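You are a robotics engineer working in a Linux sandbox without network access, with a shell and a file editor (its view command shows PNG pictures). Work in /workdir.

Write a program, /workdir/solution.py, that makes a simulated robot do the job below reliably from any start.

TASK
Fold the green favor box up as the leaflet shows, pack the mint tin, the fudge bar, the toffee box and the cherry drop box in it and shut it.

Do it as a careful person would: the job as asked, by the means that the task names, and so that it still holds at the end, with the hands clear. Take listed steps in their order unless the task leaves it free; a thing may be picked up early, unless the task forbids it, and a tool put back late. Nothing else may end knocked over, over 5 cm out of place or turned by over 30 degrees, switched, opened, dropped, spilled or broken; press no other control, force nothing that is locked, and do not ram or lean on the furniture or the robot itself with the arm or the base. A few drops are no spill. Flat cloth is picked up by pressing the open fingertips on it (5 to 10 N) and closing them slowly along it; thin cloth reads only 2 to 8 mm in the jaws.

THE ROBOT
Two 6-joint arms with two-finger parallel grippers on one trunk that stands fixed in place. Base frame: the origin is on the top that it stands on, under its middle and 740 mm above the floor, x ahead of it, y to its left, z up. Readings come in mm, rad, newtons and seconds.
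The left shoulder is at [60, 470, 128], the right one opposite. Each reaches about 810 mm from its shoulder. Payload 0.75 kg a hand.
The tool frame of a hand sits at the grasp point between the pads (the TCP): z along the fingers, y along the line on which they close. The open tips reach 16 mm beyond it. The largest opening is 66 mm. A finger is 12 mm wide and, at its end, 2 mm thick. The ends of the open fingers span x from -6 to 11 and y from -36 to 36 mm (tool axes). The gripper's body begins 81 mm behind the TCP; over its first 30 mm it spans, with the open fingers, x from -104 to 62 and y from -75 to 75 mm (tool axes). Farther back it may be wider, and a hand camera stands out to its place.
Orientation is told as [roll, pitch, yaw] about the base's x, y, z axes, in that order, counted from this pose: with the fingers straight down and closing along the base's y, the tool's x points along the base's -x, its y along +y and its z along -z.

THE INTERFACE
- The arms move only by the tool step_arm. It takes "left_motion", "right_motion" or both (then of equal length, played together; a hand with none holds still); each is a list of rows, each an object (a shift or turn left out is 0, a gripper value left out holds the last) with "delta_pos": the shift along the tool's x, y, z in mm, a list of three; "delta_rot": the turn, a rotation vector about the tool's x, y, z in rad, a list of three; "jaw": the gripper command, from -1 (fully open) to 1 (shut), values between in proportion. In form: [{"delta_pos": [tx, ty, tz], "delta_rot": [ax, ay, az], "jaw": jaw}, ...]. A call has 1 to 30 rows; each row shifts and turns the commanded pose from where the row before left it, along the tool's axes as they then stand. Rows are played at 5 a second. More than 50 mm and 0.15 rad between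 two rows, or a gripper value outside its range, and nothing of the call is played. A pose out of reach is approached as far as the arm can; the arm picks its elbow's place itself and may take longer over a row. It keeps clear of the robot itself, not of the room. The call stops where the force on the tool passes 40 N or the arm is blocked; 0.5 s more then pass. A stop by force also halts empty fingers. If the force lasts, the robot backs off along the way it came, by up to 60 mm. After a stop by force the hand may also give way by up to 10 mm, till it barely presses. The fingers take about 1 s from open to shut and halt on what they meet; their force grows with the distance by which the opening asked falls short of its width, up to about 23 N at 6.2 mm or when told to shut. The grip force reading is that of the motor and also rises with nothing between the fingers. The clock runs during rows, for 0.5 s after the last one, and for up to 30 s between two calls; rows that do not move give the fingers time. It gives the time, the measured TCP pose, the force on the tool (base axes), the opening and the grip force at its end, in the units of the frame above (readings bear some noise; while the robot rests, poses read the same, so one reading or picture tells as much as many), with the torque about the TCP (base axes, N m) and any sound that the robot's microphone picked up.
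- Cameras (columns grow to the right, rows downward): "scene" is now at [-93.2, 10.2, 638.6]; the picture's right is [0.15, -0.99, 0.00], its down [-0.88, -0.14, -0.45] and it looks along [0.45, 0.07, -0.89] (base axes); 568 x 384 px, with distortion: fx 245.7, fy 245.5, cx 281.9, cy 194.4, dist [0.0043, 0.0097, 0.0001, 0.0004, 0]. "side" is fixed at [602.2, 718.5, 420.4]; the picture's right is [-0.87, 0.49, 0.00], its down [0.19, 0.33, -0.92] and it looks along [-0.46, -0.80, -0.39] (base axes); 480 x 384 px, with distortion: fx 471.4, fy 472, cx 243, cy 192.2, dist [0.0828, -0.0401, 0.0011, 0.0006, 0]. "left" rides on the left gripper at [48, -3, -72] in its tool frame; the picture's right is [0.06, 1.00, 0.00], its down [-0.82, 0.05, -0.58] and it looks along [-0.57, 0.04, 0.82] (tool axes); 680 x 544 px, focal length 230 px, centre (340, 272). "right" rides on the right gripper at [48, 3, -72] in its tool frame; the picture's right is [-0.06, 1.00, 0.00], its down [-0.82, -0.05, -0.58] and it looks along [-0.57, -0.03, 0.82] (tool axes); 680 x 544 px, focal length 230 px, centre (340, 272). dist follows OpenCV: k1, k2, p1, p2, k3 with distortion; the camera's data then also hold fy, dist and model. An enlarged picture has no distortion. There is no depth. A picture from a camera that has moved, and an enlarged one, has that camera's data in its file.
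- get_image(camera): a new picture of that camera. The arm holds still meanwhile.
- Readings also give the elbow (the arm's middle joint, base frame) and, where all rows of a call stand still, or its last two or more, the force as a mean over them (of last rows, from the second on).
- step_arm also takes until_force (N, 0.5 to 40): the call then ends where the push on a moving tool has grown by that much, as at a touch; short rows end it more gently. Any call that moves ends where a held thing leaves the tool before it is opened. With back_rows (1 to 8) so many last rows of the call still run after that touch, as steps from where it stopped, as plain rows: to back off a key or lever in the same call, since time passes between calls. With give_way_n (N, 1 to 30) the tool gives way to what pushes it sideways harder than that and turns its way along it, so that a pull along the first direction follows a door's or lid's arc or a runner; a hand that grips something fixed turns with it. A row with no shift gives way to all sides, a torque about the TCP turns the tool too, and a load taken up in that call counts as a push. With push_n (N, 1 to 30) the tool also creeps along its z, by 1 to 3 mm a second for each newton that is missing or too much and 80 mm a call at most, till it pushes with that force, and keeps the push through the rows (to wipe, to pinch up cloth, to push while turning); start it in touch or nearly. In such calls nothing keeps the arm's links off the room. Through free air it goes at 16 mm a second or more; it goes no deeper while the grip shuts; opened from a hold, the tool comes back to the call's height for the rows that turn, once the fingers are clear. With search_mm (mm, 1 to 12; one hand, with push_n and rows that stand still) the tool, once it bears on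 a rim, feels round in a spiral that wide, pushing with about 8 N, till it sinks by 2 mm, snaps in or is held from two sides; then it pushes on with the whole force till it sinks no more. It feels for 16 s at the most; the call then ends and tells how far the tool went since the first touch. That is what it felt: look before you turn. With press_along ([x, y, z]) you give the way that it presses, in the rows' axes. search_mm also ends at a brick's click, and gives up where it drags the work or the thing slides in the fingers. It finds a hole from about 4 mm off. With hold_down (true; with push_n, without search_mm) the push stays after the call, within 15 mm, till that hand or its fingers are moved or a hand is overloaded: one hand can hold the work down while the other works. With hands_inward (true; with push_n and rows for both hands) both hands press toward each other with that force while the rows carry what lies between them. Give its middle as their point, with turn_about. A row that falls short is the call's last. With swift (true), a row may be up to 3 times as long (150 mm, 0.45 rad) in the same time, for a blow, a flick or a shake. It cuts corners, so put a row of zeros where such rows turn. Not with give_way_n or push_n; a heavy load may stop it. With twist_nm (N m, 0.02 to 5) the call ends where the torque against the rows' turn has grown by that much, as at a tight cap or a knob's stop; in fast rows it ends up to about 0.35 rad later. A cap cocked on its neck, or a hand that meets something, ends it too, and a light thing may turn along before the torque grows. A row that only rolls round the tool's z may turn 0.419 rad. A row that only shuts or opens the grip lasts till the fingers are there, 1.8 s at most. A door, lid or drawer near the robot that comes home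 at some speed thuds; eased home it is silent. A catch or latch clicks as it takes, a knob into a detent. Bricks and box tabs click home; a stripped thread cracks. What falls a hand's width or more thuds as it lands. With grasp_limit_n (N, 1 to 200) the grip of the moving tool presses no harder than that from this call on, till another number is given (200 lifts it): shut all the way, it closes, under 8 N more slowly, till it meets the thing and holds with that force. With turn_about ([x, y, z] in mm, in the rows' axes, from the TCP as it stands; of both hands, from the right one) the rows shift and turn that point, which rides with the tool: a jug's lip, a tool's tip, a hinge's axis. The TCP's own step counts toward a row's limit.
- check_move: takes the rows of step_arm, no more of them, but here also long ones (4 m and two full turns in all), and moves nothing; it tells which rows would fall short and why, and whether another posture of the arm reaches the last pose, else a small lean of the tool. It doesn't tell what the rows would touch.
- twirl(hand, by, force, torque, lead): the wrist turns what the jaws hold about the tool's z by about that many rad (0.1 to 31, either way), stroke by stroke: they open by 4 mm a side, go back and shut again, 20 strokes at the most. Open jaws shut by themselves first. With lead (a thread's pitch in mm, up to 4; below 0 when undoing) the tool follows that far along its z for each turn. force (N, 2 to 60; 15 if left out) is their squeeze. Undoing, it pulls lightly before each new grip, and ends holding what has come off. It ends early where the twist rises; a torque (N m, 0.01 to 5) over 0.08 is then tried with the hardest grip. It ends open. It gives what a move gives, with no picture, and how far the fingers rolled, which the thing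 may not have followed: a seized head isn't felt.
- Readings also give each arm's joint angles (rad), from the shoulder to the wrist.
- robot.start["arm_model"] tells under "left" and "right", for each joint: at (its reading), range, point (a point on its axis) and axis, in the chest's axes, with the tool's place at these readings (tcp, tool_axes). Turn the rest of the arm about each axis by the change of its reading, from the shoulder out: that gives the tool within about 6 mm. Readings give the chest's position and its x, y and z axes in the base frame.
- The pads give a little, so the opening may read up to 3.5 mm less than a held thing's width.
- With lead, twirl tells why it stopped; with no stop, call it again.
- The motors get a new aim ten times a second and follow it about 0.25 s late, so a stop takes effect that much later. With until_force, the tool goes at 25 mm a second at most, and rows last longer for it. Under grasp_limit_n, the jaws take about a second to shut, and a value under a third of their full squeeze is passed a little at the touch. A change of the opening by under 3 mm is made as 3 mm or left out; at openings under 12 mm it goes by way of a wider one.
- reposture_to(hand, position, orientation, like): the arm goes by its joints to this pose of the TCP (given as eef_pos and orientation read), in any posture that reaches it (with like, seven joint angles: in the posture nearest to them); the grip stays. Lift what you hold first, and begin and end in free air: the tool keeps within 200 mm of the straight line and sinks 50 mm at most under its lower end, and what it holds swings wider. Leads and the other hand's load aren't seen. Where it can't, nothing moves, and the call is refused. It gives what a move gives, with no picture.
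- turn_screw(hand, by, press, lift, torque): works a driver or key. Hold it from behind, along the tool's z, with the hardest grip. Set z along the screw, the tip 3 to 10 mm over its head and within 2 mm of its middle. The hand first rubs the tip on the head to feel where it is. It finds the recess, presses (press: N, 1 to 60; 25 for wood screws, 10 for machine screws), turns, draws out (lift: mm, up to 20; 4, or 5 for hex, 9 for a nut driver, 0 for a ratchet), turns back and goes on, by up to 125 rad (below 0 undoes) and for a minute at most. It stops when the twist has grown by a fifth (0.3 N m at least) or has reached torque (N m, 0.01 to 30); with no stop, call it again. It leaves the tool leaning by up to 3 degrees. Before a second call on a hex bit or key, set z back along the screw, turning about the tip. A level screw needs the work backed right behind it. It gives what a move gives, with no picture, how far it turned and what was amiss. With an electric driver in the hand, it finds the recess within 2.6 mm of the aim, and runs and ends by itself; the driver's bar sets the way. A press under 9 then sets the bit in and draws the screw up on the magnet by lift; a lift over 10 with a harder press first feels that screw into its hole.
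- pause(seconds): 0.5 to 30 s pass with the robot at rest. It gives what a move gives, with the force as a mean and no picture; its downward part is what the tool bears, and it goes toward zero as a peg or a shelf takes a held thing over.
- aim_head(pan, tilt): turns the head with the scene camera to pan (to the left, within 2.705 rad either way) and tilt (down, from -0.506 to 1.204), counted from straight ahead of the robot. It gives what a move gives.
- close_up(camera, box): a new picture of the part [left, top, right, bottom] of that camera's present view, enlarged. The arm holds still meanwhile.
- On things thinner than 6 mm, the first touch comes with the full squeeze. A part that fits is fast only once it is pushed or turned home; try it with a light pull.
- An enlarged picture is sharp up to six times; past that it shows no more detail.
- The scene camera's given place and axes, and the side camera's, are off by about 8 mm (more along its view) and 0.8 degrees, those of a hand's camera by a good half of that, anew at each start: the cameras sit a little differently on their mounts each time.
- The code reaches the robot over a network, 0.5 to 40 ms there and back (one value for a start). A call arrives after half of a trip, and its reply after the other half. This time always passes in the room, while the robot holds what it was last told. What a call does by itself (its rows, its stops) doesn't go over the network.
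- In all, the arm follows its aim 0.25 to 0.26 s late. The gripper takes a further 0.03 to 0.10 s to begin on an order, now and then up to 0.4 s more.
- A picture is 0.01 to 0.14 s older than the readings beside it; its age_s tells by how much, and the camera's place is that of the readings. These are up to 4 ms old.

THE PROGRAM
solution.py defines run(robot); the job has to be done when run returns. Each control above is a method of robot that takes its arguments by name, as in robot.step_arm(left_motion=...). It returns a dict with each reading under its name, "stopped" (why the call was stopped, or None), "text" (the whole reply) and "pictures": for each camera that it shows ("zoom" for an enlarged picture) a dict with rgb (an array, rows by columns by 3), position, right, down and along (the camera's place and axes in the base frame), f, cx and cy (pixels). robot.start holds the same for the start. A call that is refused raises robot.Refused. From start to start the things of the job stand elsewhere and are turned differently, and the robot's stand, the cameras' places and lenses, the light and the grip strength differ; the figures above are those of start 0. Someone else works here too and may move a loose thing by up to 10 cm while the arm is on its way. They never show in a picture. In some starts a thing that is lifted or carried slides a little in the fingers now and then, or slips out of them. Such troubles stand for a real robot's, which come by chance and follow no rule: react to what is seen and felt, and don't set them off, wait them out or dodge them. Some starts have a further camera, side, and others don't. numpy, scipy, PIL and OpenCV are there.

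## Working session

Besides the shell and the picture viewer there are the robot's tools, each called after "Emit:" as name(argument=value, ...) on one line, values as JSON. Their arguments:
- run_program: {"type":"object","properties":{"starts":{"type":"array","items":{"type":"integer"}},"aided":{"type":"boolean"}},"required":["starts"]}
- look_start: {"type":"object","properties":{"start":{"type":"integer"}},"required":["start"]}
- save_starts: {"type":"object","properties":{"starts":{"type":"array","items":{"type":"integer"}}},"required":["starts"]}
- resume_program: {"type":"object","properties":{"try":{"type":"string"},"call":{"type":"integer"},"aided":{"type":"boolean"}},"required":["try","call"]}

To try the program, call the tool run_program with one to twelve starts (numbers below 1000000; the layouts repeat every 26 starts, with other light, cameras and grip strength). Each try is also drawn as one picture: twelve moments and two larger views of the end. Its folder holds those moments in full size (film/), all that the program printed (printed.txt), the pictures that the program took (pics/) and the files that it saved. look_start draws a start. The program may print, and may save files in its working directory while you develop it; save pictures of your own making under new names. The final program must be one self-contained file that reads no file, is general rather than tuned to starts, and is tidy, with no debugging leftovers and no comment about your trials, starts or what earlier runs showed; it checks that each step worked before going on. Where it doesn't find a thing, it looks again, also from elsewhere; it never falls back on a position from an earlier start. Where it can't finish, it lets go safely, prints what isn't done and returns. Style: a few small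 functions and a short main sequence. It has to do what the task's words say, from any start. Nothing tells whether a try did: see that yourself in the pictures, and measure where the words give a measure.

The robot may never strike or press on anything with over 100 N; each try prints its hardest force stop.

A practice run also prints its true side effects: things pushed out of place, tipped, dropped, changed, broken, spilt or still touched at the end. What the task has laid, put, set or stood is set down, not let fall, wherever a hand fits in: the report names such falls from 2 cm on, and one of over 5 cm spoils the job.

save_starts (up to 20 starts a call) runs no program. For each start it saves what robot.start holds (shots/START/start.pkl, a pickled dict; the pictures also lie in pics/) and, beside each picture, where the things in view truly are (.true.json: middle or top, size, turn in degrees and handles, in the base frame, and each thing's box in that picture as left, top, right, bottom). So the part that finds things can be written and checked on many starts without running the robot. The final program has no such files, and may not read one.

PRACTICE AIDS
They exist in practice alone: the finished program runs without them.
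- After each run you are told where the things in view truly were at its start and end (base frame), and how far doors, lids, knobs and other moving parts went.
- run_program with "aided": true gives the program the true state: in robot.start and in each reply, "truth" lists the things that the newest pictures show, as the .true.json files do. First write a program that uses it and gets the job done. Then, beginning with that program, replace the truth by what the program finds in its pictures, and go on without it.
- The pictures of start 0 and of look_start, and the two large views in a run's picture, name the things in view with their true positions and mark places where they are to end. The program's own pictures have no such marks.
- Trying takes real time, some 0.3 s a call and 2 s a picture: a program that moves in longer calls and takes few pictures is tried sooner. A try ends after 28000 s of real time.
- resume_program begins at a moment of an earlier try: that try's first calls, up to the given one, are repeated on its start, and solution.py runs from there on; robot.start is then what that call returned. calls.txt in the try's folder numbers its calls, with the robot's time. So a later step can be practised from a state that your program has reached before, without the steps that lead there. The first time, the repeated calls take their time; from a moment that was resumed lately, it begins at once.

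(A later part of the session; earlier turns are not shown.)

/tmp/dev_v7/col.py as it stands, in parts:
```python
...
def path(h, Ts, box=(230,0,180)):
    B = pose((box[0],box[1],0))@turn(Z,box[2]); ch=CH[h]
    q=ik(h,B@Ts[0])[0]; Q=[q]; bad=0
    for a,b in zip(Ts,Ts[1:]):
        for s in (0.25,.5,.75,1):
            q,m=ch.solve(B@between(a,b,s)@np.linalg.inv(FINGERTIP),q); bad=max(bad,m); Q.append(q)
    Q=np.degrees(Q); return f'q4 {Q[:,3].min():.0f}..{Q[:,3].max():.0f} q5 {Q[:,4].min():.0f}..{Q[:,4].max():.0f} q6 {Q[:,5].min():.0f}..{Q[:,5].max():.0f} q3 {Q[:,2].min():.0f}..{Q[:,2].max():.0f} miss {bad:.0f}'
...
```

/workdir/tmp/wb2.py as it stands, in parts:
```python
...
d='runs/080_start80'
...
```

```bash
cd /workdir && sed -n 1130,1690p solution.py
```

```text
    left, right = rig.arms
    if rig.belief[own(left, 'outer')] > 80:
        straddle(rig, left)
    else:
        hold_front(rig, right)
        right_back(rig, left)
        roll_side(rig, left, right, 205)
        let_go(rig, right)
    if rig.belief[own(right, 'outer')] < 80:
        roll_side(rig, right, left, 95)
    let_go(rig, left, right, gap=30)


def sides_stand(rig):
    def side(mark, *angles):
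        return {panel + mark: angle for panel, angle in zip(('outer', 'top', 'inner'), angles)}

    states = ((90, 88, 92), (45, 45, 45), (0, 0, 0))
    angles = look(rig, *({**side('+', *a), **side('-', *b)} for a in states for b in states), spread=3)
    return min(angles['outer+'], angles['outer-']) > 80


def lock_sides(rig):
    """Presses the rolled walls home."""
    if not tabs_have_clicked(rig):
        straddle(rig, *rig.arms)
        let_go(rig, *rig.arms, gap=30)
    spots = {arm: arm.at((6, 87.5, 56), 90, 0, 180) for arm in rig.arms}
    rig.swing({arm: raised(T, 40) for arm, T in spots.items()}, gap=rig.both(44))
    press(rig, spots, 17, clear=20)
    rig.wait(2)
    lift_off(rig, *rig.arms, height=40)


def tabs_have_clicked(rig):
    return rig.clicks >= 4


# ---------------------------------------------------------------- packing

GRIP_HEIGHT, CARRY_HEIGHT, HALF_TURN = 6.0, 32.0, np.array([0, 0, 180])
# Where each sweet is let down in the box, in the order of packing. The first two are then pushed to the back wall.
SLOT = {'mint tin': (-5, 43), 'fudge bar': (-8, -37), 'toffee box': (8, -40.5), 'cherry drop box': (11, 39)}


def over(place, height):
    """The upright grasp across a sweet that lies at x, y with its length along a bearing."""
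    return grasp((*place[:2], height), place[2], 0)


def offset(place, other):
    """The least shift and turn from one place of a sweet to another."""
    x, y, bearing = np.subtract(place, other)
    return np.array([x, y, (bearing + 90) % 180 - 90])


def table_views(rig):
    """Pairs of views of the table on either side of the box: from the head, then from the hands."""
    yield [rig.scene_view([(x, arm.side * y, 0) for x in (-40, rig.edge) for y in (40, 580)]) for arm in rig.arms]
    for bearing in (135, 30, 240):
        goals = {arm: grasp((230, 290 * arm.side, 150), bearing * arm.side, 5) for arm in rig.arms}
        rig.swing(goals, gap=rig.both(OPEN))
        yield [rig.hand_view(arm) for arm in rig.arms]


def in_box(rig, place):
    return (np.abs(apply(np.linalg.inv(rig.belief.box()), (*place, 0))[:2]) < (FLOOR_X, FLOOR_Y)).all()


def on_table(rig, place):
    """Whether a place is on the table, and neither in the box nor under the robot's trunk."""
    return (-50 < place[0] < rig.edge and rig.ends[0] < place[1] < rig.ends[1]
            and np.hypot(*place) > 70 and not in_box(rig, place))


def survey(rig, names):
    """Finds sweets on the table. A sight of one near its known place only confirms that place."""
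    best = {name: (0, None) for name in names}
    for views in table_views(rig):
        for name in names:
            sights = [find_sweet(view, name, partial(on_table, rig)) for view in views]
            best[name] = max(best[name], *sights, key=lambda sight: sight[0])
        if min(score for score, _ in best.values()) > 0.82:
            break
    for name, (score, place) in best.items():
        if score < 0.5:
            raise Failed(f'the {name} is not in sight')
        near = (18, 18, 30) if score > 0.82 else (30, 30, 90)
        if name not in rig.sweets or (np.abs(offset(place, rig.sweets[name])) > near).any():
            rig.sweets[name] = place


def confirm(rig, arm, name, place):
    """The exact place of a sweet under an open hand, if it still lies about where it was."""
    score, seen = find_sweet(rig.hand_view(arm), name, partial(on_table, rig))
    if score > 0.82:
        rig.sweets[name] = seen
    if score < 0.6 or np.abs(offset(seen, place)).max() > 12:
        raise Failed(f'the {name} is not where it was')
    return place + offset(seen, place)


def card_at(way):
    return np.vstack([apply(pose((x, y, 0)) @ turn(Z, yaw), EDGE_POINT[::3]) for x, y, yaw in way])


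def swept(rig):
    """Points of the table that the card and the folding hands will pass over."""
    square, turned = (rig.edge - OVERHANG, 0, 0), (rig.edge - OVERHANG - 4, 0, -180)
    now = rig.belief['box'][[0, 1, 5]]
    way = [*np.linspace(now, square, 6), *half_turn(square, turned), *np.linspace(turned, HOME, 4)]
    hands = [(HOME[0] + x, side * y, 0) for x in (-37, 13) for side in (1, -1) for y in range(200, 360, 25)]
    return np.vstack([card_at(way), hands])


def room(name, place, points):
    """The distance between a sweet's outline and the nearest of the points."""
    local = apply(np.linalg.inv(over(place, 0)), points)[:, :2]
    return np.linalg.norm(np.maximum(np.abs(local) - np.array(SWEETS[name][:2]) / 2, 0), axis=1).min()


def free_spot(rig, arm, name, bearing, points):
    """The nearest place in easy reach where a sweet has room."""
    rings = [(*(place[:2] + polar((0, 0), 45, angle)), 0) for other, place in rig.sweets.items() if other != name
             for angle in range(0, 360, 30)]
    points = np.vstack([points, *rings])
    grid = [(x, arm.side * y) for x in range(15, int(rig.edge) - 44, 10) for y in range(180, 560, 10)]
    spots = [np.array([*at, bearing]) for at in grid if np.hypot(*(at - arm.chain.points[0][:2])) > 205]
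    now = rig.sweets[name]
    return min(spots, key=lambda spot: np.hypot(*(spot - now)[:2]) - 100 * min(room(name, spot, points), 25))


def slide(rig, arm, touch, *way):
    """Slides a sweet along under the fingertips, lowering them in small steps whenever it does not bear them."""
    rig.grip({arm: 16})
    rig.move({arm: [raised(touch, 34), raised(touch, 26)]}, speed=60)
    borne = rig.upthrust(arm) + 6
    for a, b in zip((touch, *way), way):
        for share in np.linspace(0, 1, 2 + int(np.linalg.norm((b - a)[:3, 3]) / 15))[1:]:
            while rig.upthrust(arm) < borne and arm.goal[2, 3] > touch[2, 3] - 6:
                rig.move({arm: [raised(arm.goal, -1.5)]})
            rig.move({arm: [raised(between(a, b, share), arm.goal[2, 3] - touch[2, 3])]}, speed=45)
    lift_off(rig, arm, height=70)


def touch_on(rig, arm, name):
    """A pose of the fingertips on a sweet: at its middle, or toward its outer end if the arm's base is too near."""
    middle, base = rig.sweets[name][:2], arm.chain.points[0][:2]
    half = np.array(polar((0, 0), SWEETS[name][0] / 2, rig.sweets[name][2]))
    for share in (0, 0.35, 0.7):
        point = middle + share * half * np.sign(half @ (middle - base))
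        away = unit(point - base)
        bearing = np.degrees(np.arctan2(away[1], away[0]))
        for lean in (5, 15, 25, 35, 45):
            touch = grasp((*(point + 3 * away), SWEET_HEIGHT + lean / 11), bearing, lean, 180)
            if rig.clear(arm, [raised(pose((*(-5 * away), 0)) @ touch, z) for z in (70, 50, 30, 15, -4)]):
                return touch
    raise Failed(f'the {name} lies out of reach')


def draw_out(rig, arm, name):
    """Slides a sweet to a free spot, away from the arm's base or whatever else leaves the hand no room."""
    place, touch = rig.sweets[name], touch_on(rig, arm, name)
    card = np.vstack([apply(T, EDGE_POINT[EDGE_PANEL == k]) for k, T in enumerate(rig.belief.panels())])
    spot = free_spot(rig, arm, name, place[2], card)
    rig.swing({arm: raised(touch, 60)}, gap={arm: OPEN})
    rig.move({arm: [raised(touch, 42)]})
    seen = confirm(rig, arm, name, place)
    slide(rig, arm, *(pose((*(at - place)[:2], 0)) @ touch for at in (seen, spot)))
    rig.sweets[name] = spot
    stand_by(rig, arm)


def wrist_roll(arm, place):
    try:
        return arm.posture_for(over(place, GRIP_HEIGHT))[5]
    except Failed:
        return 10


def grasp_for(rig, arm, place, then):
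    """The grasp on a sweet that turns the wrist least on the way to its next place, if the arm can make one."""
    inward = arm.chain.points[0][:2] - place[:2]
    for option in sorted((place, place + HALF_TURN), key=lambda p: abs(wrist_roll(arm, p) - wrist_roll(arm, then))):
        nearer = option + (*(12 * unit(inward)), 0)
        if np.linalg.norm(inward) > 178 and wrist_roll(arm, nearer) < 10 \
                and rig.clear(arm, [over(nearer, z) for z in (80, 60, 40, 25, 12, 0)]):
            return option


def is_hemmed_in(rig, name):
    """Whether another sweet or a wall of the box stands where the open fingers would go."""
    T = over(rig.sweets[name], 0)
    tips = apply(T, [(x, y, 0) for x in (-10, 10) for y in (-40, -30, 30, 40)])
    knuckles = apply(T, [(x, y, 0) for x in (-28, 28) for y in (-62, 62)])
    return (any(room(other, place, tips) < 4 for other, place in rig.sweets.items() if other != name)
            or any(in_box(rig, point[:2]) for point in knuckles))


def check_hold(arm, name):
    if not -5 < arm.gap - SWEETS[name][1] < 2:
        raise Failed(f'the {name} is not in the hand')


def take(rig, arm, name, then):
    """Grips a sweet and lifts it a little."""
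    place = grasp_for(rig, arm, rig.sweets[name], then)
    if place is None or is_hemmed_in(rig, name):
        draw_out(rig, arm, name)
        raise Failed(f'the {name} had to be drawn clear first')
    rig.swing({arm: over(place, 80)}, gap={arm: OPEN})
    for height in (45, 25):
        rig.move({arm: [over(place, height)]}, speed=80)
        place = confirm(rig, arm, name, place)
    rig.move({arm: [over(place, 24)]}, speed=60)
    rig.settle(arm, within=1.2)
    rig.move({arm: [over(place, GRIP_HEIGHT)]}, speed=25)
    rig.settle(arm, within=1.5)
    rig.grip({arm: 0})
    check_hold(arm, name)
    arm.taken_from = place
    rig.move({arm: [over(place, CARRY_HEIGHT)]}, speed=60)


def carry(rig, arm, place):
    """Swings a held sweet low over the table. An arc that would near the table's edge is drawn in halfway."""
    goal = over(place, CARRY_HEIGHT)
    halfway = arm.tip((arm.aim + arm.posture_for(goal)) / 2)
    drawn_in = pose((rig.edge - 50 - halfway[0, 3], 0, 0)) @ halfway
    if halfway[0, 3] > rig.edge - 35 and rig.clear(arm, [drawn_in]):
        rig.swing({arm: drawn_in})
    rig.swing({arm: goal})


def set_down(rig, arm, name, spot, level):
    """Lets a held sweet down at a spot, allowing for how it sits in the fingers."""
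    check_hold(arm, name)
    tip = arm.tip()[:3]
    heights = tip[2, 3] - GRIP_HEIGHT + np.array([0, SWEET_HEIGHT])
    score, seen = find_sweet(rig.hand_view(arm), name, lambda place: np.hypot(*(place - tip[:2, 3])) < 35, heights)
    along = np.clip((seen[:2] - tip[:2, 3]) @ tip[:2, 0], -15, 15) if score > 0.7 else 0
    down = over(spot, level + GRIP_HEIGHT) @ pose((-along, 0, 0))
    rig.move({arm: [raised(down, 20)]}, speed=80)
    rig.settle(arm)
    rig.move({arm: [down]}, speed=40)
    arm.taken_from = None
    rig.grip({arm: SWEETS[name][1] + 4})
    rig.move({arm: [raised(down, 25)]}, speed=80)


def in_the_way(rig):
    points = swept(rig)
    return [name for name, place in rig.sweets.items() if room(name, place, points) < 12]


def clear_table(rig):
    """Moves the sweets that lie where the box will be folded."""
    if not rig.sweets:
        survey(rig, SWEETS)
    for name in in_the_way(rig):
        arm = rig.nearer(rig.sweets[name])
        spot = free_spot(rig, arm, name, -90 * arm.side, swept(rig))
        spot = min(spot, spot + HALF_TURN, key=lambda option: abs(wrist_roll(arm, option)))
        take(rig, arm, name, spot)
        carry(rig, arm, spot)
        set_down(rig, arm, name, spot, 0)
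        rig.sweets[name] = spot
        retreat(rig)


def table_is_clear(rig):
    survey(rig, SWEETS)
    return not in_the_way(rig)


def shove(rig, arm, name):
    """Pushes a sweet in the box against the back wall with the shut fingers."""
    (x, y), width = SLOT[name], SWEETS[name][1]
    ahead, home = (rig.belief.box() @ over((a, y, 90 * arm.facing), 9) for a in (x + width / 2 + 12, width - 50))
    rig.move({arm: [raised(arm.goal, 1), raised(ahead, 25)]}, gap={arm: 0}, speed=40)
    rig.move({arm: [ahead, home]}, speed=50)
    rig.move({arm: [raised(between(home, ahead, 0.2), 10)]})


def find_in_box(rig, name):
    """A sweet's place in the box frame, if it lies in the box. Only its top is lit there."""
    box, top = rig.belief.box(), CARD + SWEET_HEIGHT
    view = rig.scene_view(apply(box, [(x, y, z) for x in (-90, 90) for y in (-140, 140) for z in (0, WALL)]))
    score, place = find_sweet(view, name, partial(in_box, rig), (top - 1, top))
    if score > 0.5:
        return np.r_[apply(np.linalg.inv(box), (*place[:2], 0))[:2], place[2] - rig.belief['box'][5]]


def arrange(rig, name, place):
    """Slides a sweet that lies amiss in the box to its place, by way of the front row."""
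    box, (x, y) = rig.belief.box(), SLOT[name]
    arm = rig.nearer(apply(box, (x, y, 0)))
    goal = np.array([x if x > 0 else -20, y, 90 * arm.facing])
    start = goal + offset(place, goal)
    start[:2] = np.clip(start[:2], (-24, -62), (24, 62))
    way = [box @ over(at, CARD + SWEET_HEIGHT) for at in (start, (16, start[1], goal[2]), (16, *goal[1:]), goal)]
    rig.swing({arm: raised(way[0], 70)})
    slide(rig, arm, *way)
    if x < 0:
        shove(rig, arm, name)


def level_for(rig, name):
    """The height at which a sweet is let go: over the floor, or over another sweet that lies in its place."""
    def outline(name, place):
        return cv2.convexHull(np.float32(sweet_corners(name, place)[:4, :2]))

    slot = outline(name, (*SLOT[name], 90))
    if any(cv2.intersectConvexConvex(slot, outline(*other))[0] > 100 for other in rig.packed.items()):
        return CARD + SWEET_HEIGHT
    return CARD + (4 if SLOT[name][0] > 0 else 0)


def pack(rig, name):
    if name in rig.packed:
        return arrange(rig, name, rig.packed[name])
    survey(rig, [name])
    arm, box, (x, y) = rig.nearer(rig.sweets[name]), rig.belief.box(), SLOT[name]
    bearing, level = rig.belief['box'][5] + 90 * arm.facing, level_for(rig, name)
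    door, spot = (np.r_[apply(box, (x, b, 0))[:2], bearing] for b in (170 * arm.facing, y))
    take(rig, arm, name, spot)
    carry(rig, arm, door)
    check_hold(arm, name)
    rig.move({arm: [over(door, 72), over(spot, 72)]})
    set_down(rig, arm, name, spot, level)
    if level == CARD:
        shove(rig, arm, name)


def is_packed(rig, name):
    """Whether a sweet lies clear of where the tuck and the wings go, and in its row unless it was slid already."""
    look(rig, {'lid': rig.belief['lid'][0]}, spread=4)
    was_slid = rig.packed.pop(name, None) is not None
    place = find_in_box(rig, name)
    if place is None:
        return False
    rig.packed[name] = place
    rig.sweets.pop(name, None)
    corners, (x, y) = sweet_corners(name, place), SLOT[name]
    front, side = corners[:, 0].max(), np.abs(corners[:, 1]).max()
    in_row = abs(place[1] - y) < 15 and (x > 0 or front < SWEETS[name][1] - 45)
    return front < 44 and side < 82 and (in_row or was_slid)


# ---------------------------------------------------------------- shutting

def on_panel(rig, name, angles, T):
    """A pose told on the flat blank, as it rides on a panel when the box is folded to these angles."""
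    box = rig.belief.box()
    return box @ panel_poses({**rig.belief.angles(), **angles})[name] @ np.linalg.inv(box) @ T


def by_flap(rig, arm, flap, lid, fold):
    """The pinch on the tuck or a wing."""
    grip = arm.at((-234, 48, CARD / 2), 116, 90, 90) if flap == 'tuck' else arm.at((-168, 100, CARD / 2), 130, 90, -90)
    return on_panel(rig, flap, {'lid': lid, flap: fold}, grip)


def over_crease(rig, arm, flap, lid, slant, gap):
    """The pose with one fingertip on the lid and the other beyond a flap's crease."""
    if flap == 'tuck':
        grip = arm.at((-183.4, 0, 0), 180, 90 + slant, -90, gap) @ turn(Y, -20)
    else:
        grip = arm.at((-183, 54, 0), 90, 90 + slant, 90, gap) @ turn(Y, -10)
    return on_panel(rig, 'lid', {'lid': lid}, grip)


def span(fold):
    """The slant and the gap with which fingers over a crease hold its flap at an angle."""
    chord = polar((28, CARD / 2), 30, fold, CARD / 2)
    return np.degrees(np.arctan2(*chord)), np.hypot(*chord)


def take_flap(rig, arm, flap, lid):
    grip = by_flap(rig, arm, flap, lid, rig.belief[flap][0])
    rig.swing({arm: backed(grip, 85)}, gap={arm: 50})
    rig.move({arm: [grip]}, speed=80)
    rig.settle(arm, within=1.5)
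    pinch(rig, arm)


def crease(rig, arm, flap, lid):
    """Bends a flap just past square. It springs half way back, and so will bear on its wall in the box."""
    if rig.belief[flap] < 40:
        folds = np.linspace(rig.belief[flap][0], 112, 9)[1:]
        rig.move({arm: [by_flap(rig, arm, flap, lid, fold) for fold in folds]}, speed=60)
        rig.move({arm: [by_flap(rig, arm, flap, lid, fold) for fold in (95, 78, 60)]}, speed=60)
        expect(rig, 3, {flap: 55})


def reach_over(rig, arm, flap, lid):
    slant, gap = span(55)
    T = over_crease(rig, arm, flap, lid - 3, slant, gap + 8)
    rig.swing({arm: backed(T, 70)}, gap={arm: gap + 8})
    rig.move({arm: [T]}, speed=80)
    rig.settle(arm, within=1.2)


def hold_in(rig, flaps, lid, *folds, push=-Z):
    for slant, gap in map(span, folds):
        rig.move({arm: [over_crease(rig, arm, flap, lid, slant, gap)] for arm, flap in flaps.items()},
                 speed=25, gap={arm: gap - 1.5 for arm in flaps}, push={arm: push for arm in flaps})


def bend_flaps(rig):
    """Creases the tuck and the wings, and brings the lid forward by the wings."""
    left, right = rig.arms
    lid = rig.belief['lid'][0]
    take_flap(rig, right, own(right, 'wing'), lid)
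    if rig.belief['tuck'] < 40:
        take_flap(rig, left, 'tuck', lid)
        crease(rig, left, 'tuck', lid)
        let_go(rig, left, gap=24)
    take_flap(rig, left, own(left, 'wing'), lid)
    for arm in rig.arms:
        crease(rig, arm, own(arm, 'wing'), lid)
    rig.move({arm: [by_flap(rig, arm, own(arm, 'wing'), angle, 60) for angle in np.linspace(lid, 20, 6)[1:]]
              for arm in rig.arms}, speed=60, push={arm: -2 * Z for arm in rig.arms})
    expect(rig, 3, {'lid': 18})


def lead_wings_in(rig):
    """Holds the wings in and lowers the lid till they are between the side walls."""
    wings = {arm: own(arm, 'wing') for arm in rig.arms}
    for arm in rig.arms[::-1]:
        let_go(rig, arm, gap=24)
        stand_by(rig, arm)
        reach_over(rig, arm, wings[arm], 18)
        hold_in(rig, {arm: wings[arm]}, 18, 68)
    hold_in(rig, wings, 18, 85, 100)
    rig.move({arm: [over_crease(rig, arm, wings[arm], lid, *span(100)) for lid in (27, 36, 45, 55)] for arm in wings},
             speed=40, push=rig.both(-3 * Z))
    expect(rig, 3, {'lid': 52, 'wing+': 90, 'wing-': 90})


def leave_wing(rig, arm):
    if not arm.is_aside:
        hold_in(rig, {arm: own(arm, 'wing')}, 53, 80)
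        rig.move({arm: [backed(arm.goal, 70)]})


def lead_tuck_in(rig):
    """Holds the tuck in and lowers the lid home, with the other hand as a stop behind the box."""
    left, right = rig.arms
    forward, lid = rig.belief.box()[:3, 0], rig.belief['lid'][0]
    leave_wing(rig, left)
    reach_over(rig, left, 'tuck', lid)
    hold_in(rig, {left: 'tuck'}, lid, 55)
    leave_wing(rig, right)
    stop = right.at((-62, 5, 42), 155, 24, -155)
    behind = pose(-12 * forward) @ stop
    rig.swing({right: backed(behind, 60)}, gap={right: 50})
    rig.move({right: [behind]}, speed=80)
    rig.move({right: [stop]}, speed=25)
    hold_in(rig, {left: 'tuck'}, 52, 72, 88, 100, 110, 120, push=-0.7 * forward - 2 * Z)
    slant, gap = span(120)
    rig.move({left: [over_crease(rig, left, 'tuck', lid, slant, gap) for lid in (63, 71)]}, speed=40,
             push={left: -0.7 * forward - 3 * Z})
    rig.move({left: [over_crease(rig, left, 'tuck', *step, gap) for step in ((72, 55), (74, 78), (82, 98), (91, 102))],
              right: [stop, stop, behind, behind]}, speed=40, push={left: -4 * Z})
    lift_off(rig, left, right)
    stand_by(rig, right)


def press_lid(rig):
    arm = rig.left
    spot = arm.at((35, 0, WALL + CARD), 90, 10)
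    rig.swing({arm: raised(spot, 60)}, gap={arm: 24})
    press(rig, {arm: spot}, 4)
    rig.wait(1)
    lift_off(rig, arm)


def shut_lid(rig):
    """Takes the lid on from wherever it stands."""
    if rig.belief['lid'] < 40:
        bend_flaps(rig)
        lead_wings_in(rig)
    if rig.belief['lid'] < 72:
        lead_tuck_in(rig)
    press_lid(rig)


def is_shut(rig):
    """Looks from above, then from the side: only there does a lid that is ajar show."""
    def flaps(lid, tuck, wings):
        return {'lid': lid, 'tuck': tuck, 'wing+': wings, 'wing-': wings}

    lowered = flaps(90, 88, 88), flaps(64, 55, 88), flaps(50, 55, 55)
    if look(rig, *lowered, flaps(0, 55, 55), flaps(-40, 55, 55), flaps(-40, 0, 0))['lid'] > 40:
        rig.swing({rig.left: rig.left.at((0, 165, 75), 90, 60)}, gap={rig.left: OPEN})
        look(rig, *lowered, spread=6, arm=rig.left)
        stand_by(rig, rig.left)
    return rig.belief['lid'] > 84 and min(rig.belief['wing+'], rig.belief['wing-']) > 70


# ---------------------------------------------------------------- the job

def free_hands(rig):
    """Lets go of whatever the hands are at. A sweet that is still in a hand is put back first."""
    for arm in rig.arms:
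        place, arm.taken_from = arm.taken_from, None
        with suppress(Failed):
            if place is not None:
                rig.grip({arm: 0})
                if arm.gap > 10:
                    rise(rig, arm, 72)
                    rig.swing({arm: over(place, 72)})
                    rig.move({arm: [over(place, GRIP_HEIGHT)]}, speed=60)
            if not arm.is_aside:
                let_go(rig, arm, gap=min(arm.gap + 20, OPEN))


def carry_out(rig, act, is_done, tries):
    for _ in range(tries):
        try:
            act(rig)
        except Failed as trouble:
            print('Trouble:', trouble)
            free_hands(rig)
        retreat(rig)
        if is_done(rig):
            return
    raise Failed(f'no success in {tries} tries')


STEPS = [
    ('find the box', calibrate, is_calibrated, 2),
    ('make room on the table', clear_table, table_is_clear, 10),
    ('lay the box to the edge', square_up, is_square, 3),
    ('fold the front wall', raise_front, front_stands, 3),
    ('turn the box round', turn_round, is_turned, 3),
    ('fold the back wall', raise_back, back_stands, 3),
    ('fold the ears', fold_ears, ears_are_in, 3),
    ('fold the side walls', fold_sides, sides_stand, 3),
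    ('lock the tabs', lock_sides, tabs_have_clicked, 3),
    *((f'pack the {name}', partial(pack, name=name), partial(is_packed, name=name), 7) for name in SLOT),
    ('shut the lid', shut_lid, is_shut, 4),
]


def run(robot):
    rig = Rig(robot)
    for k, (_, act, is_done, tries) in enumerate(STEPS):
        try:
            carry_out(rig, act, is_done, tries)
        except (Failed, robot.Refused) as trouble:
            with suppress(Failed, robot.Refused):
                free_hands(rig)
                retreat(rig)
            print(f'Stopped: {trouble}. Not done:', '; '.join(step[0] for step in STEPS[k:]))
            return
    print('The box is folded, packed and shut.')
```

```bash
cd /workdir && python3 - <<'E'
import os,re,random
used=set(int(m) for d in os.listdir('runs') for m in re.findall(r'start(\d+)',d))
if os.path.isdir('shots'): used|={int(d) for d in os.listdir('shots') if d.isdigit()}
last={126466,162069,846341,836937,263141,508435,547823,239646,627862,375520,960999,559238}
done={s%26 for s in last}
random.seed(20261225)
out=[]
for r in [r for r in range(26) if r not in done]:
    while True:
        s=random.randrange(1000,38000)*26+r
        if s not in used and s<1000000: break
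    out.append(s)
print(len(used),sorted(done),out,[s%26 for s in out])
E
```

```text
261 [2, 3, 4, 5, 11, 13, 14, 15, 21, 23] [696930, 179011, 466862, 316609, 549050, 314115, 161184, 621022, 460268, 27317, 743956, 794137, 721208, 180670, 438878, 360645] [0, 1, 6, 7, 8, 9, 10, 12, 16, 17, 18, 19, 20, 22, 24, 25]
```

Emit:
run_program(starts=[696930,179011,466862,316609,549050,314115,161184,621022,460268,27317,743956,794137])

```text
start 696930: the program ran to its end; ended at 822 s after 581 calls; force stops 0; side effects: none; picture: runs/098_start696930/film.png
truly, at the start (base frame, mm): green favor box middle [226.0, 27.0, 2.0], turned 99.0 degrees; mint tin middle [181.0, -317.0, 9.0], turned -153.0 degrees; green favor box inside top [222.0, 26.0, 3.0], turned 99.0 degrees; fudge bar middle [175.0, -209.0, 9.0], turned -44.0 degrees; toffee box middle [221.0, 351.0, 9.0], turned 131.0 degrees; cherry drop box middle [89.0, 242.0, 9.0], turned -93.0 degrees; green favor box left front ear middle [322.0, -72.0, 2.0], turned to -0.0 degrees (shut 90.0, open 0.0); green favor box left outer wall middle [245.0, -92.0, 2.0], turned to -0.0 degrees (shut 90.0, open 0.0); green favor box left wall top middle [250.0, -121.0, 2.0], turned to 0.0 degrees (shut 90.0, open 0.0); green favor box front wall middle [305.0, 40.0, 2.0], turned to 0.0 degrees (shut 90.0, open 0.0); green favor box left inner wall middle [254.0, -150.0, 2.0], turned to 0.0 degrees (shut 90.0, open 0.0); green favor box right front ear middle [286.0, 152.0, 2.0], turned to -0.0 degrees (shut 90.0, open 0.0); green favor box left back ear middle [166.0, -98.0, 2.0], turned to 0.0 degrees (shut 90.0, open 0.0); green favor box right wall top middle [202.0, 175.0, 2.0], turned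 to 0.0 degrees (shut 90.0, open 0.0); green favor box right outer wall middle [207.0, 145.0, 2.0], turned to -0.0 degrees (shut 90.0, open 0.0); green favor box right inner wall middle [197.0, 204.0, 2.0], turned to 0.0 degrees (shut 90.0, open 0.0)
truly, at the end (base frame, mm): green favor box middle [237.0, 1.0, 2.0], turned -93.0 degrees; mint tin middle [266.0, -44.0, 12.0], turned -93.0 degrees; green favor box inside top [241.0, 1.0, 3.0], turned -93.0 degrees; fudge bar middle [274.0, 38.0, 12.0], turned -93.0 degrees; toffee box middle [230.0, 46.0, 12.0], turned 87.0 degrees; cherry drop box middle [222.0, -35.0, 12.0], turned -93.0 degrees; green favor box left wall top middle [242.0, 92.0, 55.0], turned to 90.9 degrees (shut 90.0, open 0.0); green favor box right wall top middle [231.0, -89.0, 55.0], turned to 91.1 degrees (shut 90.0, open 0.0); green favor box left outer wall middle [243.0, 95.0, 28.0], turned to 89.5 degrees (shut 90.0, open 0.0); green favor box left back ear middle [272.0, 90.0, 26.0], turned to 89.5 degrees (shut 90.0, open 0.0); green favor box right back ear middle [261.0, -90.0, 26.0], turned to 89.5 degrees (shut 90.0, open 0.0); green favor box left inner wall middle [242.0, 88.0, 28.0], turned to 88.3 degrees (shut 90.0, open 0.0); green favor box left lid wing middle [242.0, 84.0, 33.0], turned to 88.7 degrees (shut 90.0, open 0.0); green favor box right outer wall middle [231.0, -92.0, 28.0], turned to 89.5 degrees (shut 90.0, open 0.0); green favor box left front ear middle [212.0, 93.0, 27.0], turned to 89.5 degrees (shut 90.0, open 0.0); green favor box right inner wall middle [232.0, -85.0, 28.0], turned to 88.2 degrees (shut 90.0, open 0.0)
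truly, parts that move: green favor box left front ear turns from 90 (shut) to 0 (open) degrees: -0 at the start, -38 to 153.6 on the way, 89.5 at the end; green favor box left outer wall turns from 90 (shut) to 0 (open) degrees: -0 at the start, -0 to 90.5 on the way, 89.5 at the end; green favor box left wall top turns from 90 (shut) to 0 (open) degrees: 0 at the start, 0 to 98.7 on the way, 90.9 at the end; green favor box front wall turns from 90 (shut) to 0 (open) degrees: 0 at the start, 0 to 149.2 on the way, 89 at the end; green favor box left inner wall turns from 90 (shut) to 0 (open) degrees: 0 at the start, 0 to 110.1 on the way, 88.3 at the end; green favor box right front ear turns from 90 (shut) to 0 (open) degrees: -0 at the start, -38 to 154.5 on the way, 89.5 at the end; green favor box left back ear turns from 90 (shut) to 0 (open) degrees: 0 at the start, -41.4 to 151.4 on the way, 89.5 at the end; green favor box right wall top turns from 90 (shut) to 0 (open) degrees: 0 at the start, 0 to 99 on the way, 91.1 at the end
Trouble: the toffee box is not where it was
Trouble: the toffee box had to be drawn clear first
The box is folded, packed and shut.

start 179011: the program ran to its end; ended at 823 s after 566 calls; force stops 0; side effects: none; picture: runs/098_start179011/film.png
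truly, at the start (base frame, mm): green favor box middle [223.0, -13.0, 2.0], turned 79.0 degrees; mint tin middle [277.0, -246.0, 9.0], turned 25.0 degrees; green favor box inside top [219.0, -13.0, 3.0], turned 79.0 degrees; fudge bar middle [107.0, -317.0, 9.0], turned -98.0 degrees; toffee box middle [136.0, 320.0, 9.0], turned 153.0 degrees; cherry drop box middle [287.0, 281.0, 9.0], turned 132.0 degrees; green favor box left front ear middle [278.0, -140.0, 2.0], turned to -0.0 degrees (shut 90.0, open 0.0); green favor box left outer wall middle [199.0, -131.0, 2.0], turned to -0.0 degrees (shut 90.0, open 0.0); green favor box front wall middle [301.0, -29.0, 2.0], turned to 0.0 degrees (shut 90.0, open 0.0); green favor box left wall top middle [193.0, -160.0, 2.0], turned to 0.0 degrees (shut 90.0, open 0.0); green favor box left inner wall middle [187.0, -189.0, 2.0], turned to 0.0 degrees (shut 90.0, open 0.0); green favor box right front ear middle [323.0, 82.0, 2.0], turned to -0.0 degrees (shut 90.0, open 0.0); green favor box right inner wall middle [258.0, 162.0, 2.0], turned to 0.0 degrees (shut 90.0, open 0.0); green favor box right wall top middle [252.0, 133.0, 2.0], turned to 0.0 degrees (shut 90.0, open 0.0); green favor box left back ear middle [123.0, -109.0, 2.0], turned to 0.0 degrees (shut 90.0, open 0.0); green favor box right outer wall middle [247.0, 104.0, 2.0], turned to -0.0 degrees (shut 90.0, open 0.0)
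truly, at the end (base frame, mm): green favor box middle [233.0, 2.0, 2.0], turned -93.0 degrees; mint tin middle [263.0, -44.0, 12.0], turned 87.0 degrees; green favor box inside top [237.0, 2.0, 3.0], turned -93.0 degrees; fudge bar middle [270.0, 36.0, 12.0], turned -93.0 degrees; toffee box middle [227.0, 43.0, 12.0], turned 87.0 degrees; cherry drop box middle [220.0, -35.0, 12.0], turned 87.0 degrees; green favor box left wall top middle [238.0, 92.0, 55.0], turned to 89.1 degrees (shut 90.0, open 0.0); green favor box right wall top middle [229.0, -88.0, 55.0], turned to 87.8 degrees (shut 90.0, open 0.0); green favor box left outer wall middle [238.0, 95.0, 28.0], turned to 89.5 degrees (shut 90.0, open 0.0); green favor box left back ear middle [268.0, 90.0, 26.0], turned to 89.5 degrees (shut 90.0, open 0.0); green favor box right back ear middle [259.0, -90.0, 26.0], turned to 89.5 degrees (shut 90.0, open 0.0); green favor box right outer wall middle [229.0, -92.0, 28.0], turned to 89.5 degrees (shut 90.0, open 0.0); green favor box left inner wall middle [238.0, 88.0, 29.0], turned to 90.1 degrees (shut 90.0, open 0.0); green favor box left lid wing middle [238.0, 84.0, 33.0], turned to 88.8 degrees (shut 90.0, open 0.0); green favor box left front ear middle [207.0, 94.0, 27.0], turned to 89.5 degrees (shut 90.0, open 0.0); green favor box right inner wall middle [229.0, -84.0, 29.0], turned to 91.5 degrees (shut 90.0, open 0.0)
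truly, parts that move: green favor box left front ear turns from 90 (shut) to 0 (open) degrees: -0 at the start, -36.4 to 152.2 on the way, 89.5 at the end; green favor box left outer wall turns from 90 (shut) to 0 (open) degrees: -0 at the start, -0.1 to 90.5 on the way, 89.5 at the end; green favor box front wall turns from 90 (shut) to 0 (open) degrees: 0 at the start, 0 to 148.8 on the way, 89 at the end; green favor box left wall top turns from 90 (shut) to 0 (open) degrees: 0 at the start, 0 to 99.2 on the way, 89.1 at the end; green favor box left inner wall turns from 90 (shut) to 0 (open) degrees: 0 at the start, 0 to 109.5 on the way, 90.1 at the end; green favor box right front ear turns from 90 (shut) to 0 (open) degrees: -0 at the start, -36.4 to 154.9 on the way, 89.5 at the end; green favor box right inner wall turns from 90 (shut) to 0 (open) degrees: 0 at the start, 0 to 109.5 on the way, 91.5 at the end; green favor box right wall top turns from 90 (shut) to 0 (open) degrees: 0 at the start, 0 to 99 on the way, 87.8 at the end
Trouble: the fudge bar had to be drawn clear first
Trouble: the toffee box had to be drawn clear first
The box is folded, packed and shut.

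start 466862: the program ran to its end; ended at 814 s after 575 calls; force stops 0; side effects: none; picture: runs/098_start466862/film.png
truly, at the start (base frame, mm): green favor box middle [222.0, -74.0, 2.0], turned 74.0 degrees; mint tin middle [228.0, -429.0, 9.0], turned 20.0 degrees; green favor box inside top [218.0, -73.0, 3.0], turned 74.0 degrees; fudge bar middle [77.0, -267.0, 9.0], turned -157.0 degrees; toffee box middle [188.0, 369.0, 9.0], turned -25.0 degrees; cherry drop box middle [167.0, 226.0, 9.0], turned -78.0 degrees; green favor box right front ear middle [329.0, 13.0, 2.0], turned to -0.0 degrees (shut 90.0, open 0.0); green favor box right outer wall middle [255.0, 41.0, 2.0], turned to -0.0 degrees (shut 90.0, open 0.0); green favor box right wall top middle [263.0, 70.0, 2.0], turned to 0.0 degrees (shut 90.0, open 0.0); green favor box right inner wall middle [271.0, 98.0, 2.0], turned to 0.0 degrees (shut 90.0, open 0.0); green favor box front wall middle [299.0, -96.0, 2.0], turned to 0.0 degrees (shut 90.0, open 0.0); green favor box right back ear middle [177.0, 56.0, 2.0], turned to 0.0 degrees (shut 90.0, open 0.0); green favor box left front ear middle [267.0, -205.0, 2.0], turned to -0.0 degrees (shut 90.0, open 0.0); green favor box back wall middle [145.0, -52.0, 2.0], turned to -0.0 degrees (shut 90.0, open 0.0); green favor box left inner wall middle [173.0, -247.0, 2.0], turned to 0.0 degrees (shut 90.0, open 0.0); green favor box left wall top middle [181.0, -219.0, 2.0], turned to 0.0 degrees (shut 90.0, open 0.0)
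truly, at the end (base frame, mm): green favor box middle [237.0, -3.0, 2.0], turned -95.0 degrees; mint tin middle [265.0, -50.0, 12.0], turned 85.0 degrees; green favor box inside top [241.0, -4.0, 3.0], turned -95.0 degrees; fudge bar middle [275.0, 31.0, 12.0], turned -95.0 degrees; toffee box middle [232.0, 38.0, 12.0], turned -94.0 degrees; cherry drop box middle [222.0, -40.0, 12.0], turned -95.0 degrees; green favor box left wall top middle [244.0, 87.0, 54.0], turned to 91.3 degrees (shut 90.0, open 0.0); green favor box right wall top middle [230.0, -93.0, 54.0], turned to 91.4 degrees (shut 90.0, open 0.0); green favor box right back ear middle [260.0, -96.0, 26.0], turned to 89.5 degrees (shut 90.0, open 0.0); green favor box left outer wall middle [244.0, 90.0, 28.0], turned to 89.5 degrees (shut 90.0, open 0.0); green favor box right outer wall middle [230.0, -97.0, 28.0], turned to 89.5 degrees (shut 90.0, open 0.0); green favor box left back ear middle [274.0, 84.0, 26.0], turned to 89.5 degrees (shut 90.0, open 0.0); green favor box left inner wall middle [244.0, 83.0, 28.0], turned to 87.9 degrees (shut 90.0, open 0.0); green favor box right inner wall middle [230.0, -90.0, 28.0], turned to 87.9 degrees (shut 90.0, open 0.0); green favor box left lid wing middle [244.0, 79.0, 33.0], turned to 88.8 degrees (shut 90.0, open 0.0); green favor box right lid wing middle [231.0, -86.0, 33.0], turned to 88.8 degrees (shut 90.0, open 0.0)
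truly, parts that move: green favor box right front ear turns from 90 (shut) to 0 (open) degrees: -0 at the start, -50 to 156 on the way, 89.5 at the end; green favor box right outer wall turns from 90 (shut) to 0 (open) degrees: -0 at the start, -0 to 90.5 on the way, 89.5 at the end; green favor box right wall top turns from 90 (shut) to 0 (open) degrees: 0 at the start, 0 to 99.1 on the way, 91.4 at the end; green favor box right inner wall turns from 90 (shut) to 0 (open) degrees: 0 at the start, 0 to 102.6 on the way, 87.9 at the end; green favor box front wall turns from 90 (shut) to 0 (open) degrees: 0 at the start, 0 to 152.3 on the way, 89.1 at the end; green favor box right back ear turns from 90 (shut) to 0 (open) degrees: 0 at the start, -68.7 to 151.1 on the way, 89.5 at the end; green favor box left front ear turns from 90 (shut) to 0 (open) degrees: -0 at the start, -50 to 154.2 on the way, 89.5 at the end; green favor box back wall turns from 90 (shut) to 0 (open) degrees: -0 at the start, -0 to 157.9 on the way, 91.4 at the end
Trouble: the toffee box had to be drawn clear first
Trouble: the mint tin had to be drawn clear first
The box is folded, packed and shut.

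start 316609: the program ran to its end; ended at 885 s after 591 calls; force stops 0; side effects: none; picture: runs/098_start316609/film.png
truly, at the start (base frame, mm): green favor box middle [220.0, -121.0, 2.0], turned 85.0 degrees; mint tin middle [80.0, -299.0, 9.0], turned 0.0 degrees; green favor box inside top [216.0, -121.0, 3.0], turned 85.0 degrees; fudge bar middle [235.0, -371.0, 9.0], turned -94.0 degrees; toffee box middle [225.0, 150.0, 9.0], turned 79.0 degrees; cherry drop box middle [113.0, 320.0, 9.0], turned 68.0 degrees; green favor box right front ear middle [308.0, -15.0, 2.0], turned to -0.0 degrees (shut 90.0, open 0.0); green favor box right wall top middle [233.0, 28.0, 2.0], turned to 0.0 degrees (shut 90.0, open 0.0); green favor box right outer wall middle [230.0, -2.0, 2.0], turned to -0.0 degrees (shut 90.0, open 0.0); green favor box right inner wall middle [235.0, 57.0, 2.0], turned to 0.0 degrees (shut 90.0, open 0.0); green favor box right back ear middle [151.0, -2.0, 2.0], turned to 0.0 degrees (shut 90.0, open 0.0); green favor box front wall middle [300.0, -128.0, 2.0], turned to 0.0 degrees (shut 90.0, open 0.0); green favor box back wall middle [139.0, -114.0, 2.0], turned to -0.0 degrees (shut 90.0, open 0.0); green favor box right lid wing middle [69.0, -7.0, 2.0], turned to 0.0 degrees (shut 90.0, open 0.0); green favor box left front ear middle [289.0, -241.0, 2.0], turned to -0.0 degrees (shut 90.0, open 0.0); green favor box lid middle [61.0, -108.0, 2.0], turned to -0.0 degrees (shut 90.0, open 0.0)
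truly, at the end (base frame, mm): green favor box middle [238.0, 8.0, 2.0], turned -91.0 degrees; mint tin middle [269.0, -38.0, 12.0], turned -91.0 degrees; green favor box inside top [242.0, 8.0, 3.0], turned -91.0 degrees; fudge bar middle [273.0, 44.0, 12.0], turned -91.0 degrees; toffee box middle [230.0, 48.0, 12.0], turned 89.0 degrees; cherry drop box middle [229.0, -34.0, 12.0], turned 90.0 degrees; green favor box left wall top middle [239.0, 99.0, 55.0], turned to 88.4 degrees (shut 90.0, open 0.0); green favor box left back ear middle [269.0, 98.0, 26.0], turned to 89.5 degrees (shut 90.0, open 0.0); green favor box left outer wall middle [239.0, 102.0, 28.0], turned to 89.5 degrees (shut 90.0, open 0.0); green favor box right wall top middle [237.0, -82.0, 55.0], turned to 90.6 degrees (shut 90.0, open 0.0); green favor box left lid wing middle [238.0, 91.0, 35.0], turned to 88.7 degrees (shut 90.0, open 0.0); green favor box left inner wall middle [239.0, 95.0, 29.0], turned to 90.8 degrees (shut 90.0, open 0.0); green favor box left front ear middle [208.0, 99.0, 27.0], turned to 89.5 degrees (shut 90.0, open 0.0); green favor box right back ear middle [267.0, -82.0, 26.0], turned to 89.5 degrees (shut 90.0, open 0.0); green favor box right outer wall middle [237.0, -85.0, 28.0], turned to 89.5 degrees (shut 90.0, open 0.0); green favor box right lid wing middle [236.0, -74.0, 35.0], turned to 88.7 degrees (shut 90.0, open 0.0)
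truly, parts that move: green favor box right front ear turns from 90 (shut) to 0 (open) degrees: -0 at the start, -40.9 to 156.2 on the way, 89.5 at the end; green favor box right wall top turns from 90 (shut) to 0 (open) degrees: 0 at the start, 0 to 99.1 on the way, 90.6 at the end; green favor box right outer wall turns from 90 (shut) to 0 (open) degrees: -0 at the start, -0 to 90.5 on the way, 89.5 at the end; green favor box right inner wall turns from 90 (shut) to 0 (open) degrees: 0 at the start, 0 to 108.1 on the way, 88.6 at the end; green favor box right back ear turns from 90 (shut) to 0 (open) degrees: 0 at the start, -72.2 to 151.9 on the way, 89.5 at the end; green favor box front wall turns from 90 (shut) to 0 (open) degrees: 0 at the start, 0 to 149.9 on the way, 89.1 at the end; green favor box back wall turns from 90 (shut) to 0 (open) degrees: -0 at the start, -0 to 159 on the way, 91.4 at the end; green favor box right lid wing turns from 90 (shut) to 0 (open) degrees: 0 at the start, -1.2 to 108.9 on the way, 88.7 at the end
Trouble: the mint tin had to be drawn clear first
Trouble: the cherry drop box had to be drawn clear first
The box is folded, packed and shut.

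start 549050: the program ran to its end; ended at 827 s after 565 calls; force stops 0; side effects: none; picture: runs/098_start549050/film.png
truly, at the start (base frame, mm): green favor box middle [201.0, 6.0, 2.0], turned 121.0 degrees; mint tin middle [87.0, -304.0, 9.0], turned 114.0 degrees; green favor box inside top [197.0, 4.0, 3.0], turned 121.0 degrees; fudge bar middle [207.0, -343.0, 9.0], turned -148.0 degrees; toffee box middle [214.0, 378.0, 9.0], turned -158.0 degrees; cherry drop box middle [81.0, 330.0, 9.0], turned -154.0 degrees; green favor box left inner wall middle [292.0, -149.0, 2.0], turned to 0.0 degrees (shut 90.0, open 0.0); green favor box left wall top middle [277.0, -123.0, 2.0], turned to 0.0 degrees (shut 90.0, open 0.0); green favor box left front ear middle [326.0, -52.0, 2.0], turned to -0.0 degrees (shut 90.0, open 0.0); green favor box left outer wall middle [262.0, -98.0, 2.0], turned to -0.0 degrees (shut 90.0, open 0.0); green favor box left back ear middle [190.0, -132.0, 2.0], turned to 0.0 degrees (shut 90.0, open 0.0); green favor box front wall middle [270.0, 47.0, 2.0], turned to 0.0 degrees (shut 90.0, open 0.0); green favor box right front ear middle [211.0, 144.0, 2.0], turned to -0.0 degrees (shut 90.0, open 0.0); green favor box right outer wall middle [139.0, 109.0, 2.0], turned to -0.0 degrees (shut 90.0, open 0.0); green favor box right wall top middle [124.0, 135.0, 2.0], turned to 0.0 degrees (shut 90.0, open 0.0); green favor box left lid wing middle [114.0, -163.0, 2.0], turned to 0.0 degrees (shut 90.0, open 0.0)
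truly, at the end (base frame, mm): green favor box middle [244.0, -2.0, 2.0], turned -93.0 degrees; mint tin middle [274.0, -47.0, 12.0], turned 87.0 degrees; green favor box inside top [248.0, -2.0, 3.0], turned -93.0 degrees; fudge bar middle [281.0, 34.0, 12.0], turned -94.0 degrees; toffee box middle [239.0, 42.0, 12.0], turned -93.0 degrees; cherry drop box middle [230.0, -39.0, 12.0], turned -93.0 degrees; green favor box left wall top middle [250.0, 88.0, 54.0], turned to 91.2 degrees (shut 90.0, open 0.0); green favor box right wall top middle [239.0, -92.0, 55.0], turned to 87.6 degrees (shut 90.0, open 0.0); green favor box left outer wall middle [250.0, 91.0, 28.0], turned to 89.5 degrees (shut 90.0, open 0.0); green favor box left back ear middle [280.0, 86.0, 26.0], turned to 89.5 degrees (shut 90.0, open 0.0); green favor box right back ear middle [269.0, -94.0, 26.0], turned to 89.5 degrees (shut 90.0, open 0.0); green favor box left inner wall middle [250.0, 84.0, 28.0], turned to 88.1 degrees (shut 90.0, open 0.0); green favor box right outer wall middle [239.0, -96.0, 28.0], turned to 89.5 degrees (shut 90.0, open 0.0); green favor box left lid wing middle [249.0, 80.0, 33.0], turned to 88.8 degrees (shut 90.0, open 0.0); green favor box left front ear middle [219.0, 90.0, 27.0], turned to 89.5 degrees (shut 90.0, open 0.0); green favor box right inner wall middle [239.0, -88.0, 29.0], turned to 91.6 degrees (shut 90.0, open 0.0)
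truly, parts that move: green favor box left inner wall turns from 90 (shut) to 0 (open) degrees: 0 at the start, 0 to 109.8 on the way, 88.1 at the end; green favor box left wall top turns from 90 (shut) to 0 (open) degrees: 0 at the start, 0 to 98.8 on the way, 91.2 at the end; green favor box left front ear turns from 90 (shut) to 0 (open) degrees: -0 at the start, -34.5 to 153.7 on the way, 89.5 at the end; green favor box left outer wall turns from 90 (shut) to 0 (open) degrees: -0 at the start, -0 to 90.5 on the way, 89.5 at the end; green favor box left back ear turns from 90 (shut) to 0 (open) degrees: 0 at the start, -40.6 to 150.4 on the way, 89.5 at the end; green favor box front wall turns from 90 (shut) to 0 (open) degrees: 0 at the start, 0 to 148.3 on the way, 89 at the end; green favor box right front ear turns from 90 (shut) to 0 (open) degrees: -0 at the start, -34.5 to 153.8 on the way, 89.5 at the end; green favor box right outer wall turns from 90 (shut) to 0 (open) degrees: -0 at the start, -0 to 90.5 on the way, 89.5 at the end
Trouble: the toffee box had to be drawn clear first
Trouble: the mint tin is not where it was
Trouble: the cherry drop box had to be drawn clear first
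The box is folded, packed and shut.

start 314115: the program ran to its end; ended at 790 s after 527 calls; force stops 0; side effects: none; picture: runs/098_start314115/film.png
truly, at the start (base frame, mm): green favor box middle [269.0, 13.0, 2.0], turned 121.0 degrees; mint tin middle [238.0, -232.0, 9.0], turned 65.0 degrees; green favor box inside top [266.0, 11.0, 3.0], turned 121.0 degrees; fudge bar middle [90.0, -223.0, 9.0], turned -95.0 degrees; toffee box middle [221.0, 365.0, 9.0], turned 8.0 degrees; cherry drop box middle [71.0, 149.0, 9.0], turned -143.0 degrees; green favor box left wall top middle [346.0, -116.0, 2.0], turned to 0.0 degrees (shut 90.0, open 0.0); green favor box left outer wall middle [330.0, -91.0, 2.0], turned to -0.0 degrees (shut 90.0, open 0.0); green favor box left inner wall middle [360.0, -141.0, 2.0], turned to 0.0 degrees (shut 90.0, open 0.0); green favor box left back ear middle [259.0, -125.0, 2.0], turned to 0.0 degrees (shut 90.0, open 0.0); green favor box left front ear middle [395.0, -44.0, 2.0], turned to -0.0 degrees (shut 90.0, open 0.0); green favor box right front ear middle [279.0, 151.0, 2.0], turned to -0.0 degrees (shut 90.0, open 0.0); green favor box left lid wing middle [183.0, -156.0, 2.0], turned to 0.0 degrees (shut 90.0, open 0.0); green favor box back wall middle [200.0, -28.0, 2.0], turned to -0.0 degrees (shut 90.0, open 0.0); green favor box front wall middle [338.0, 54.0, 2.0], turned to 0.0 degrees (shut 90.0, open 0.0); green favor box lid middle [132.0, -69.0, 2.0], turned to -0.0 degrees (shut 90.0, open 0.0)
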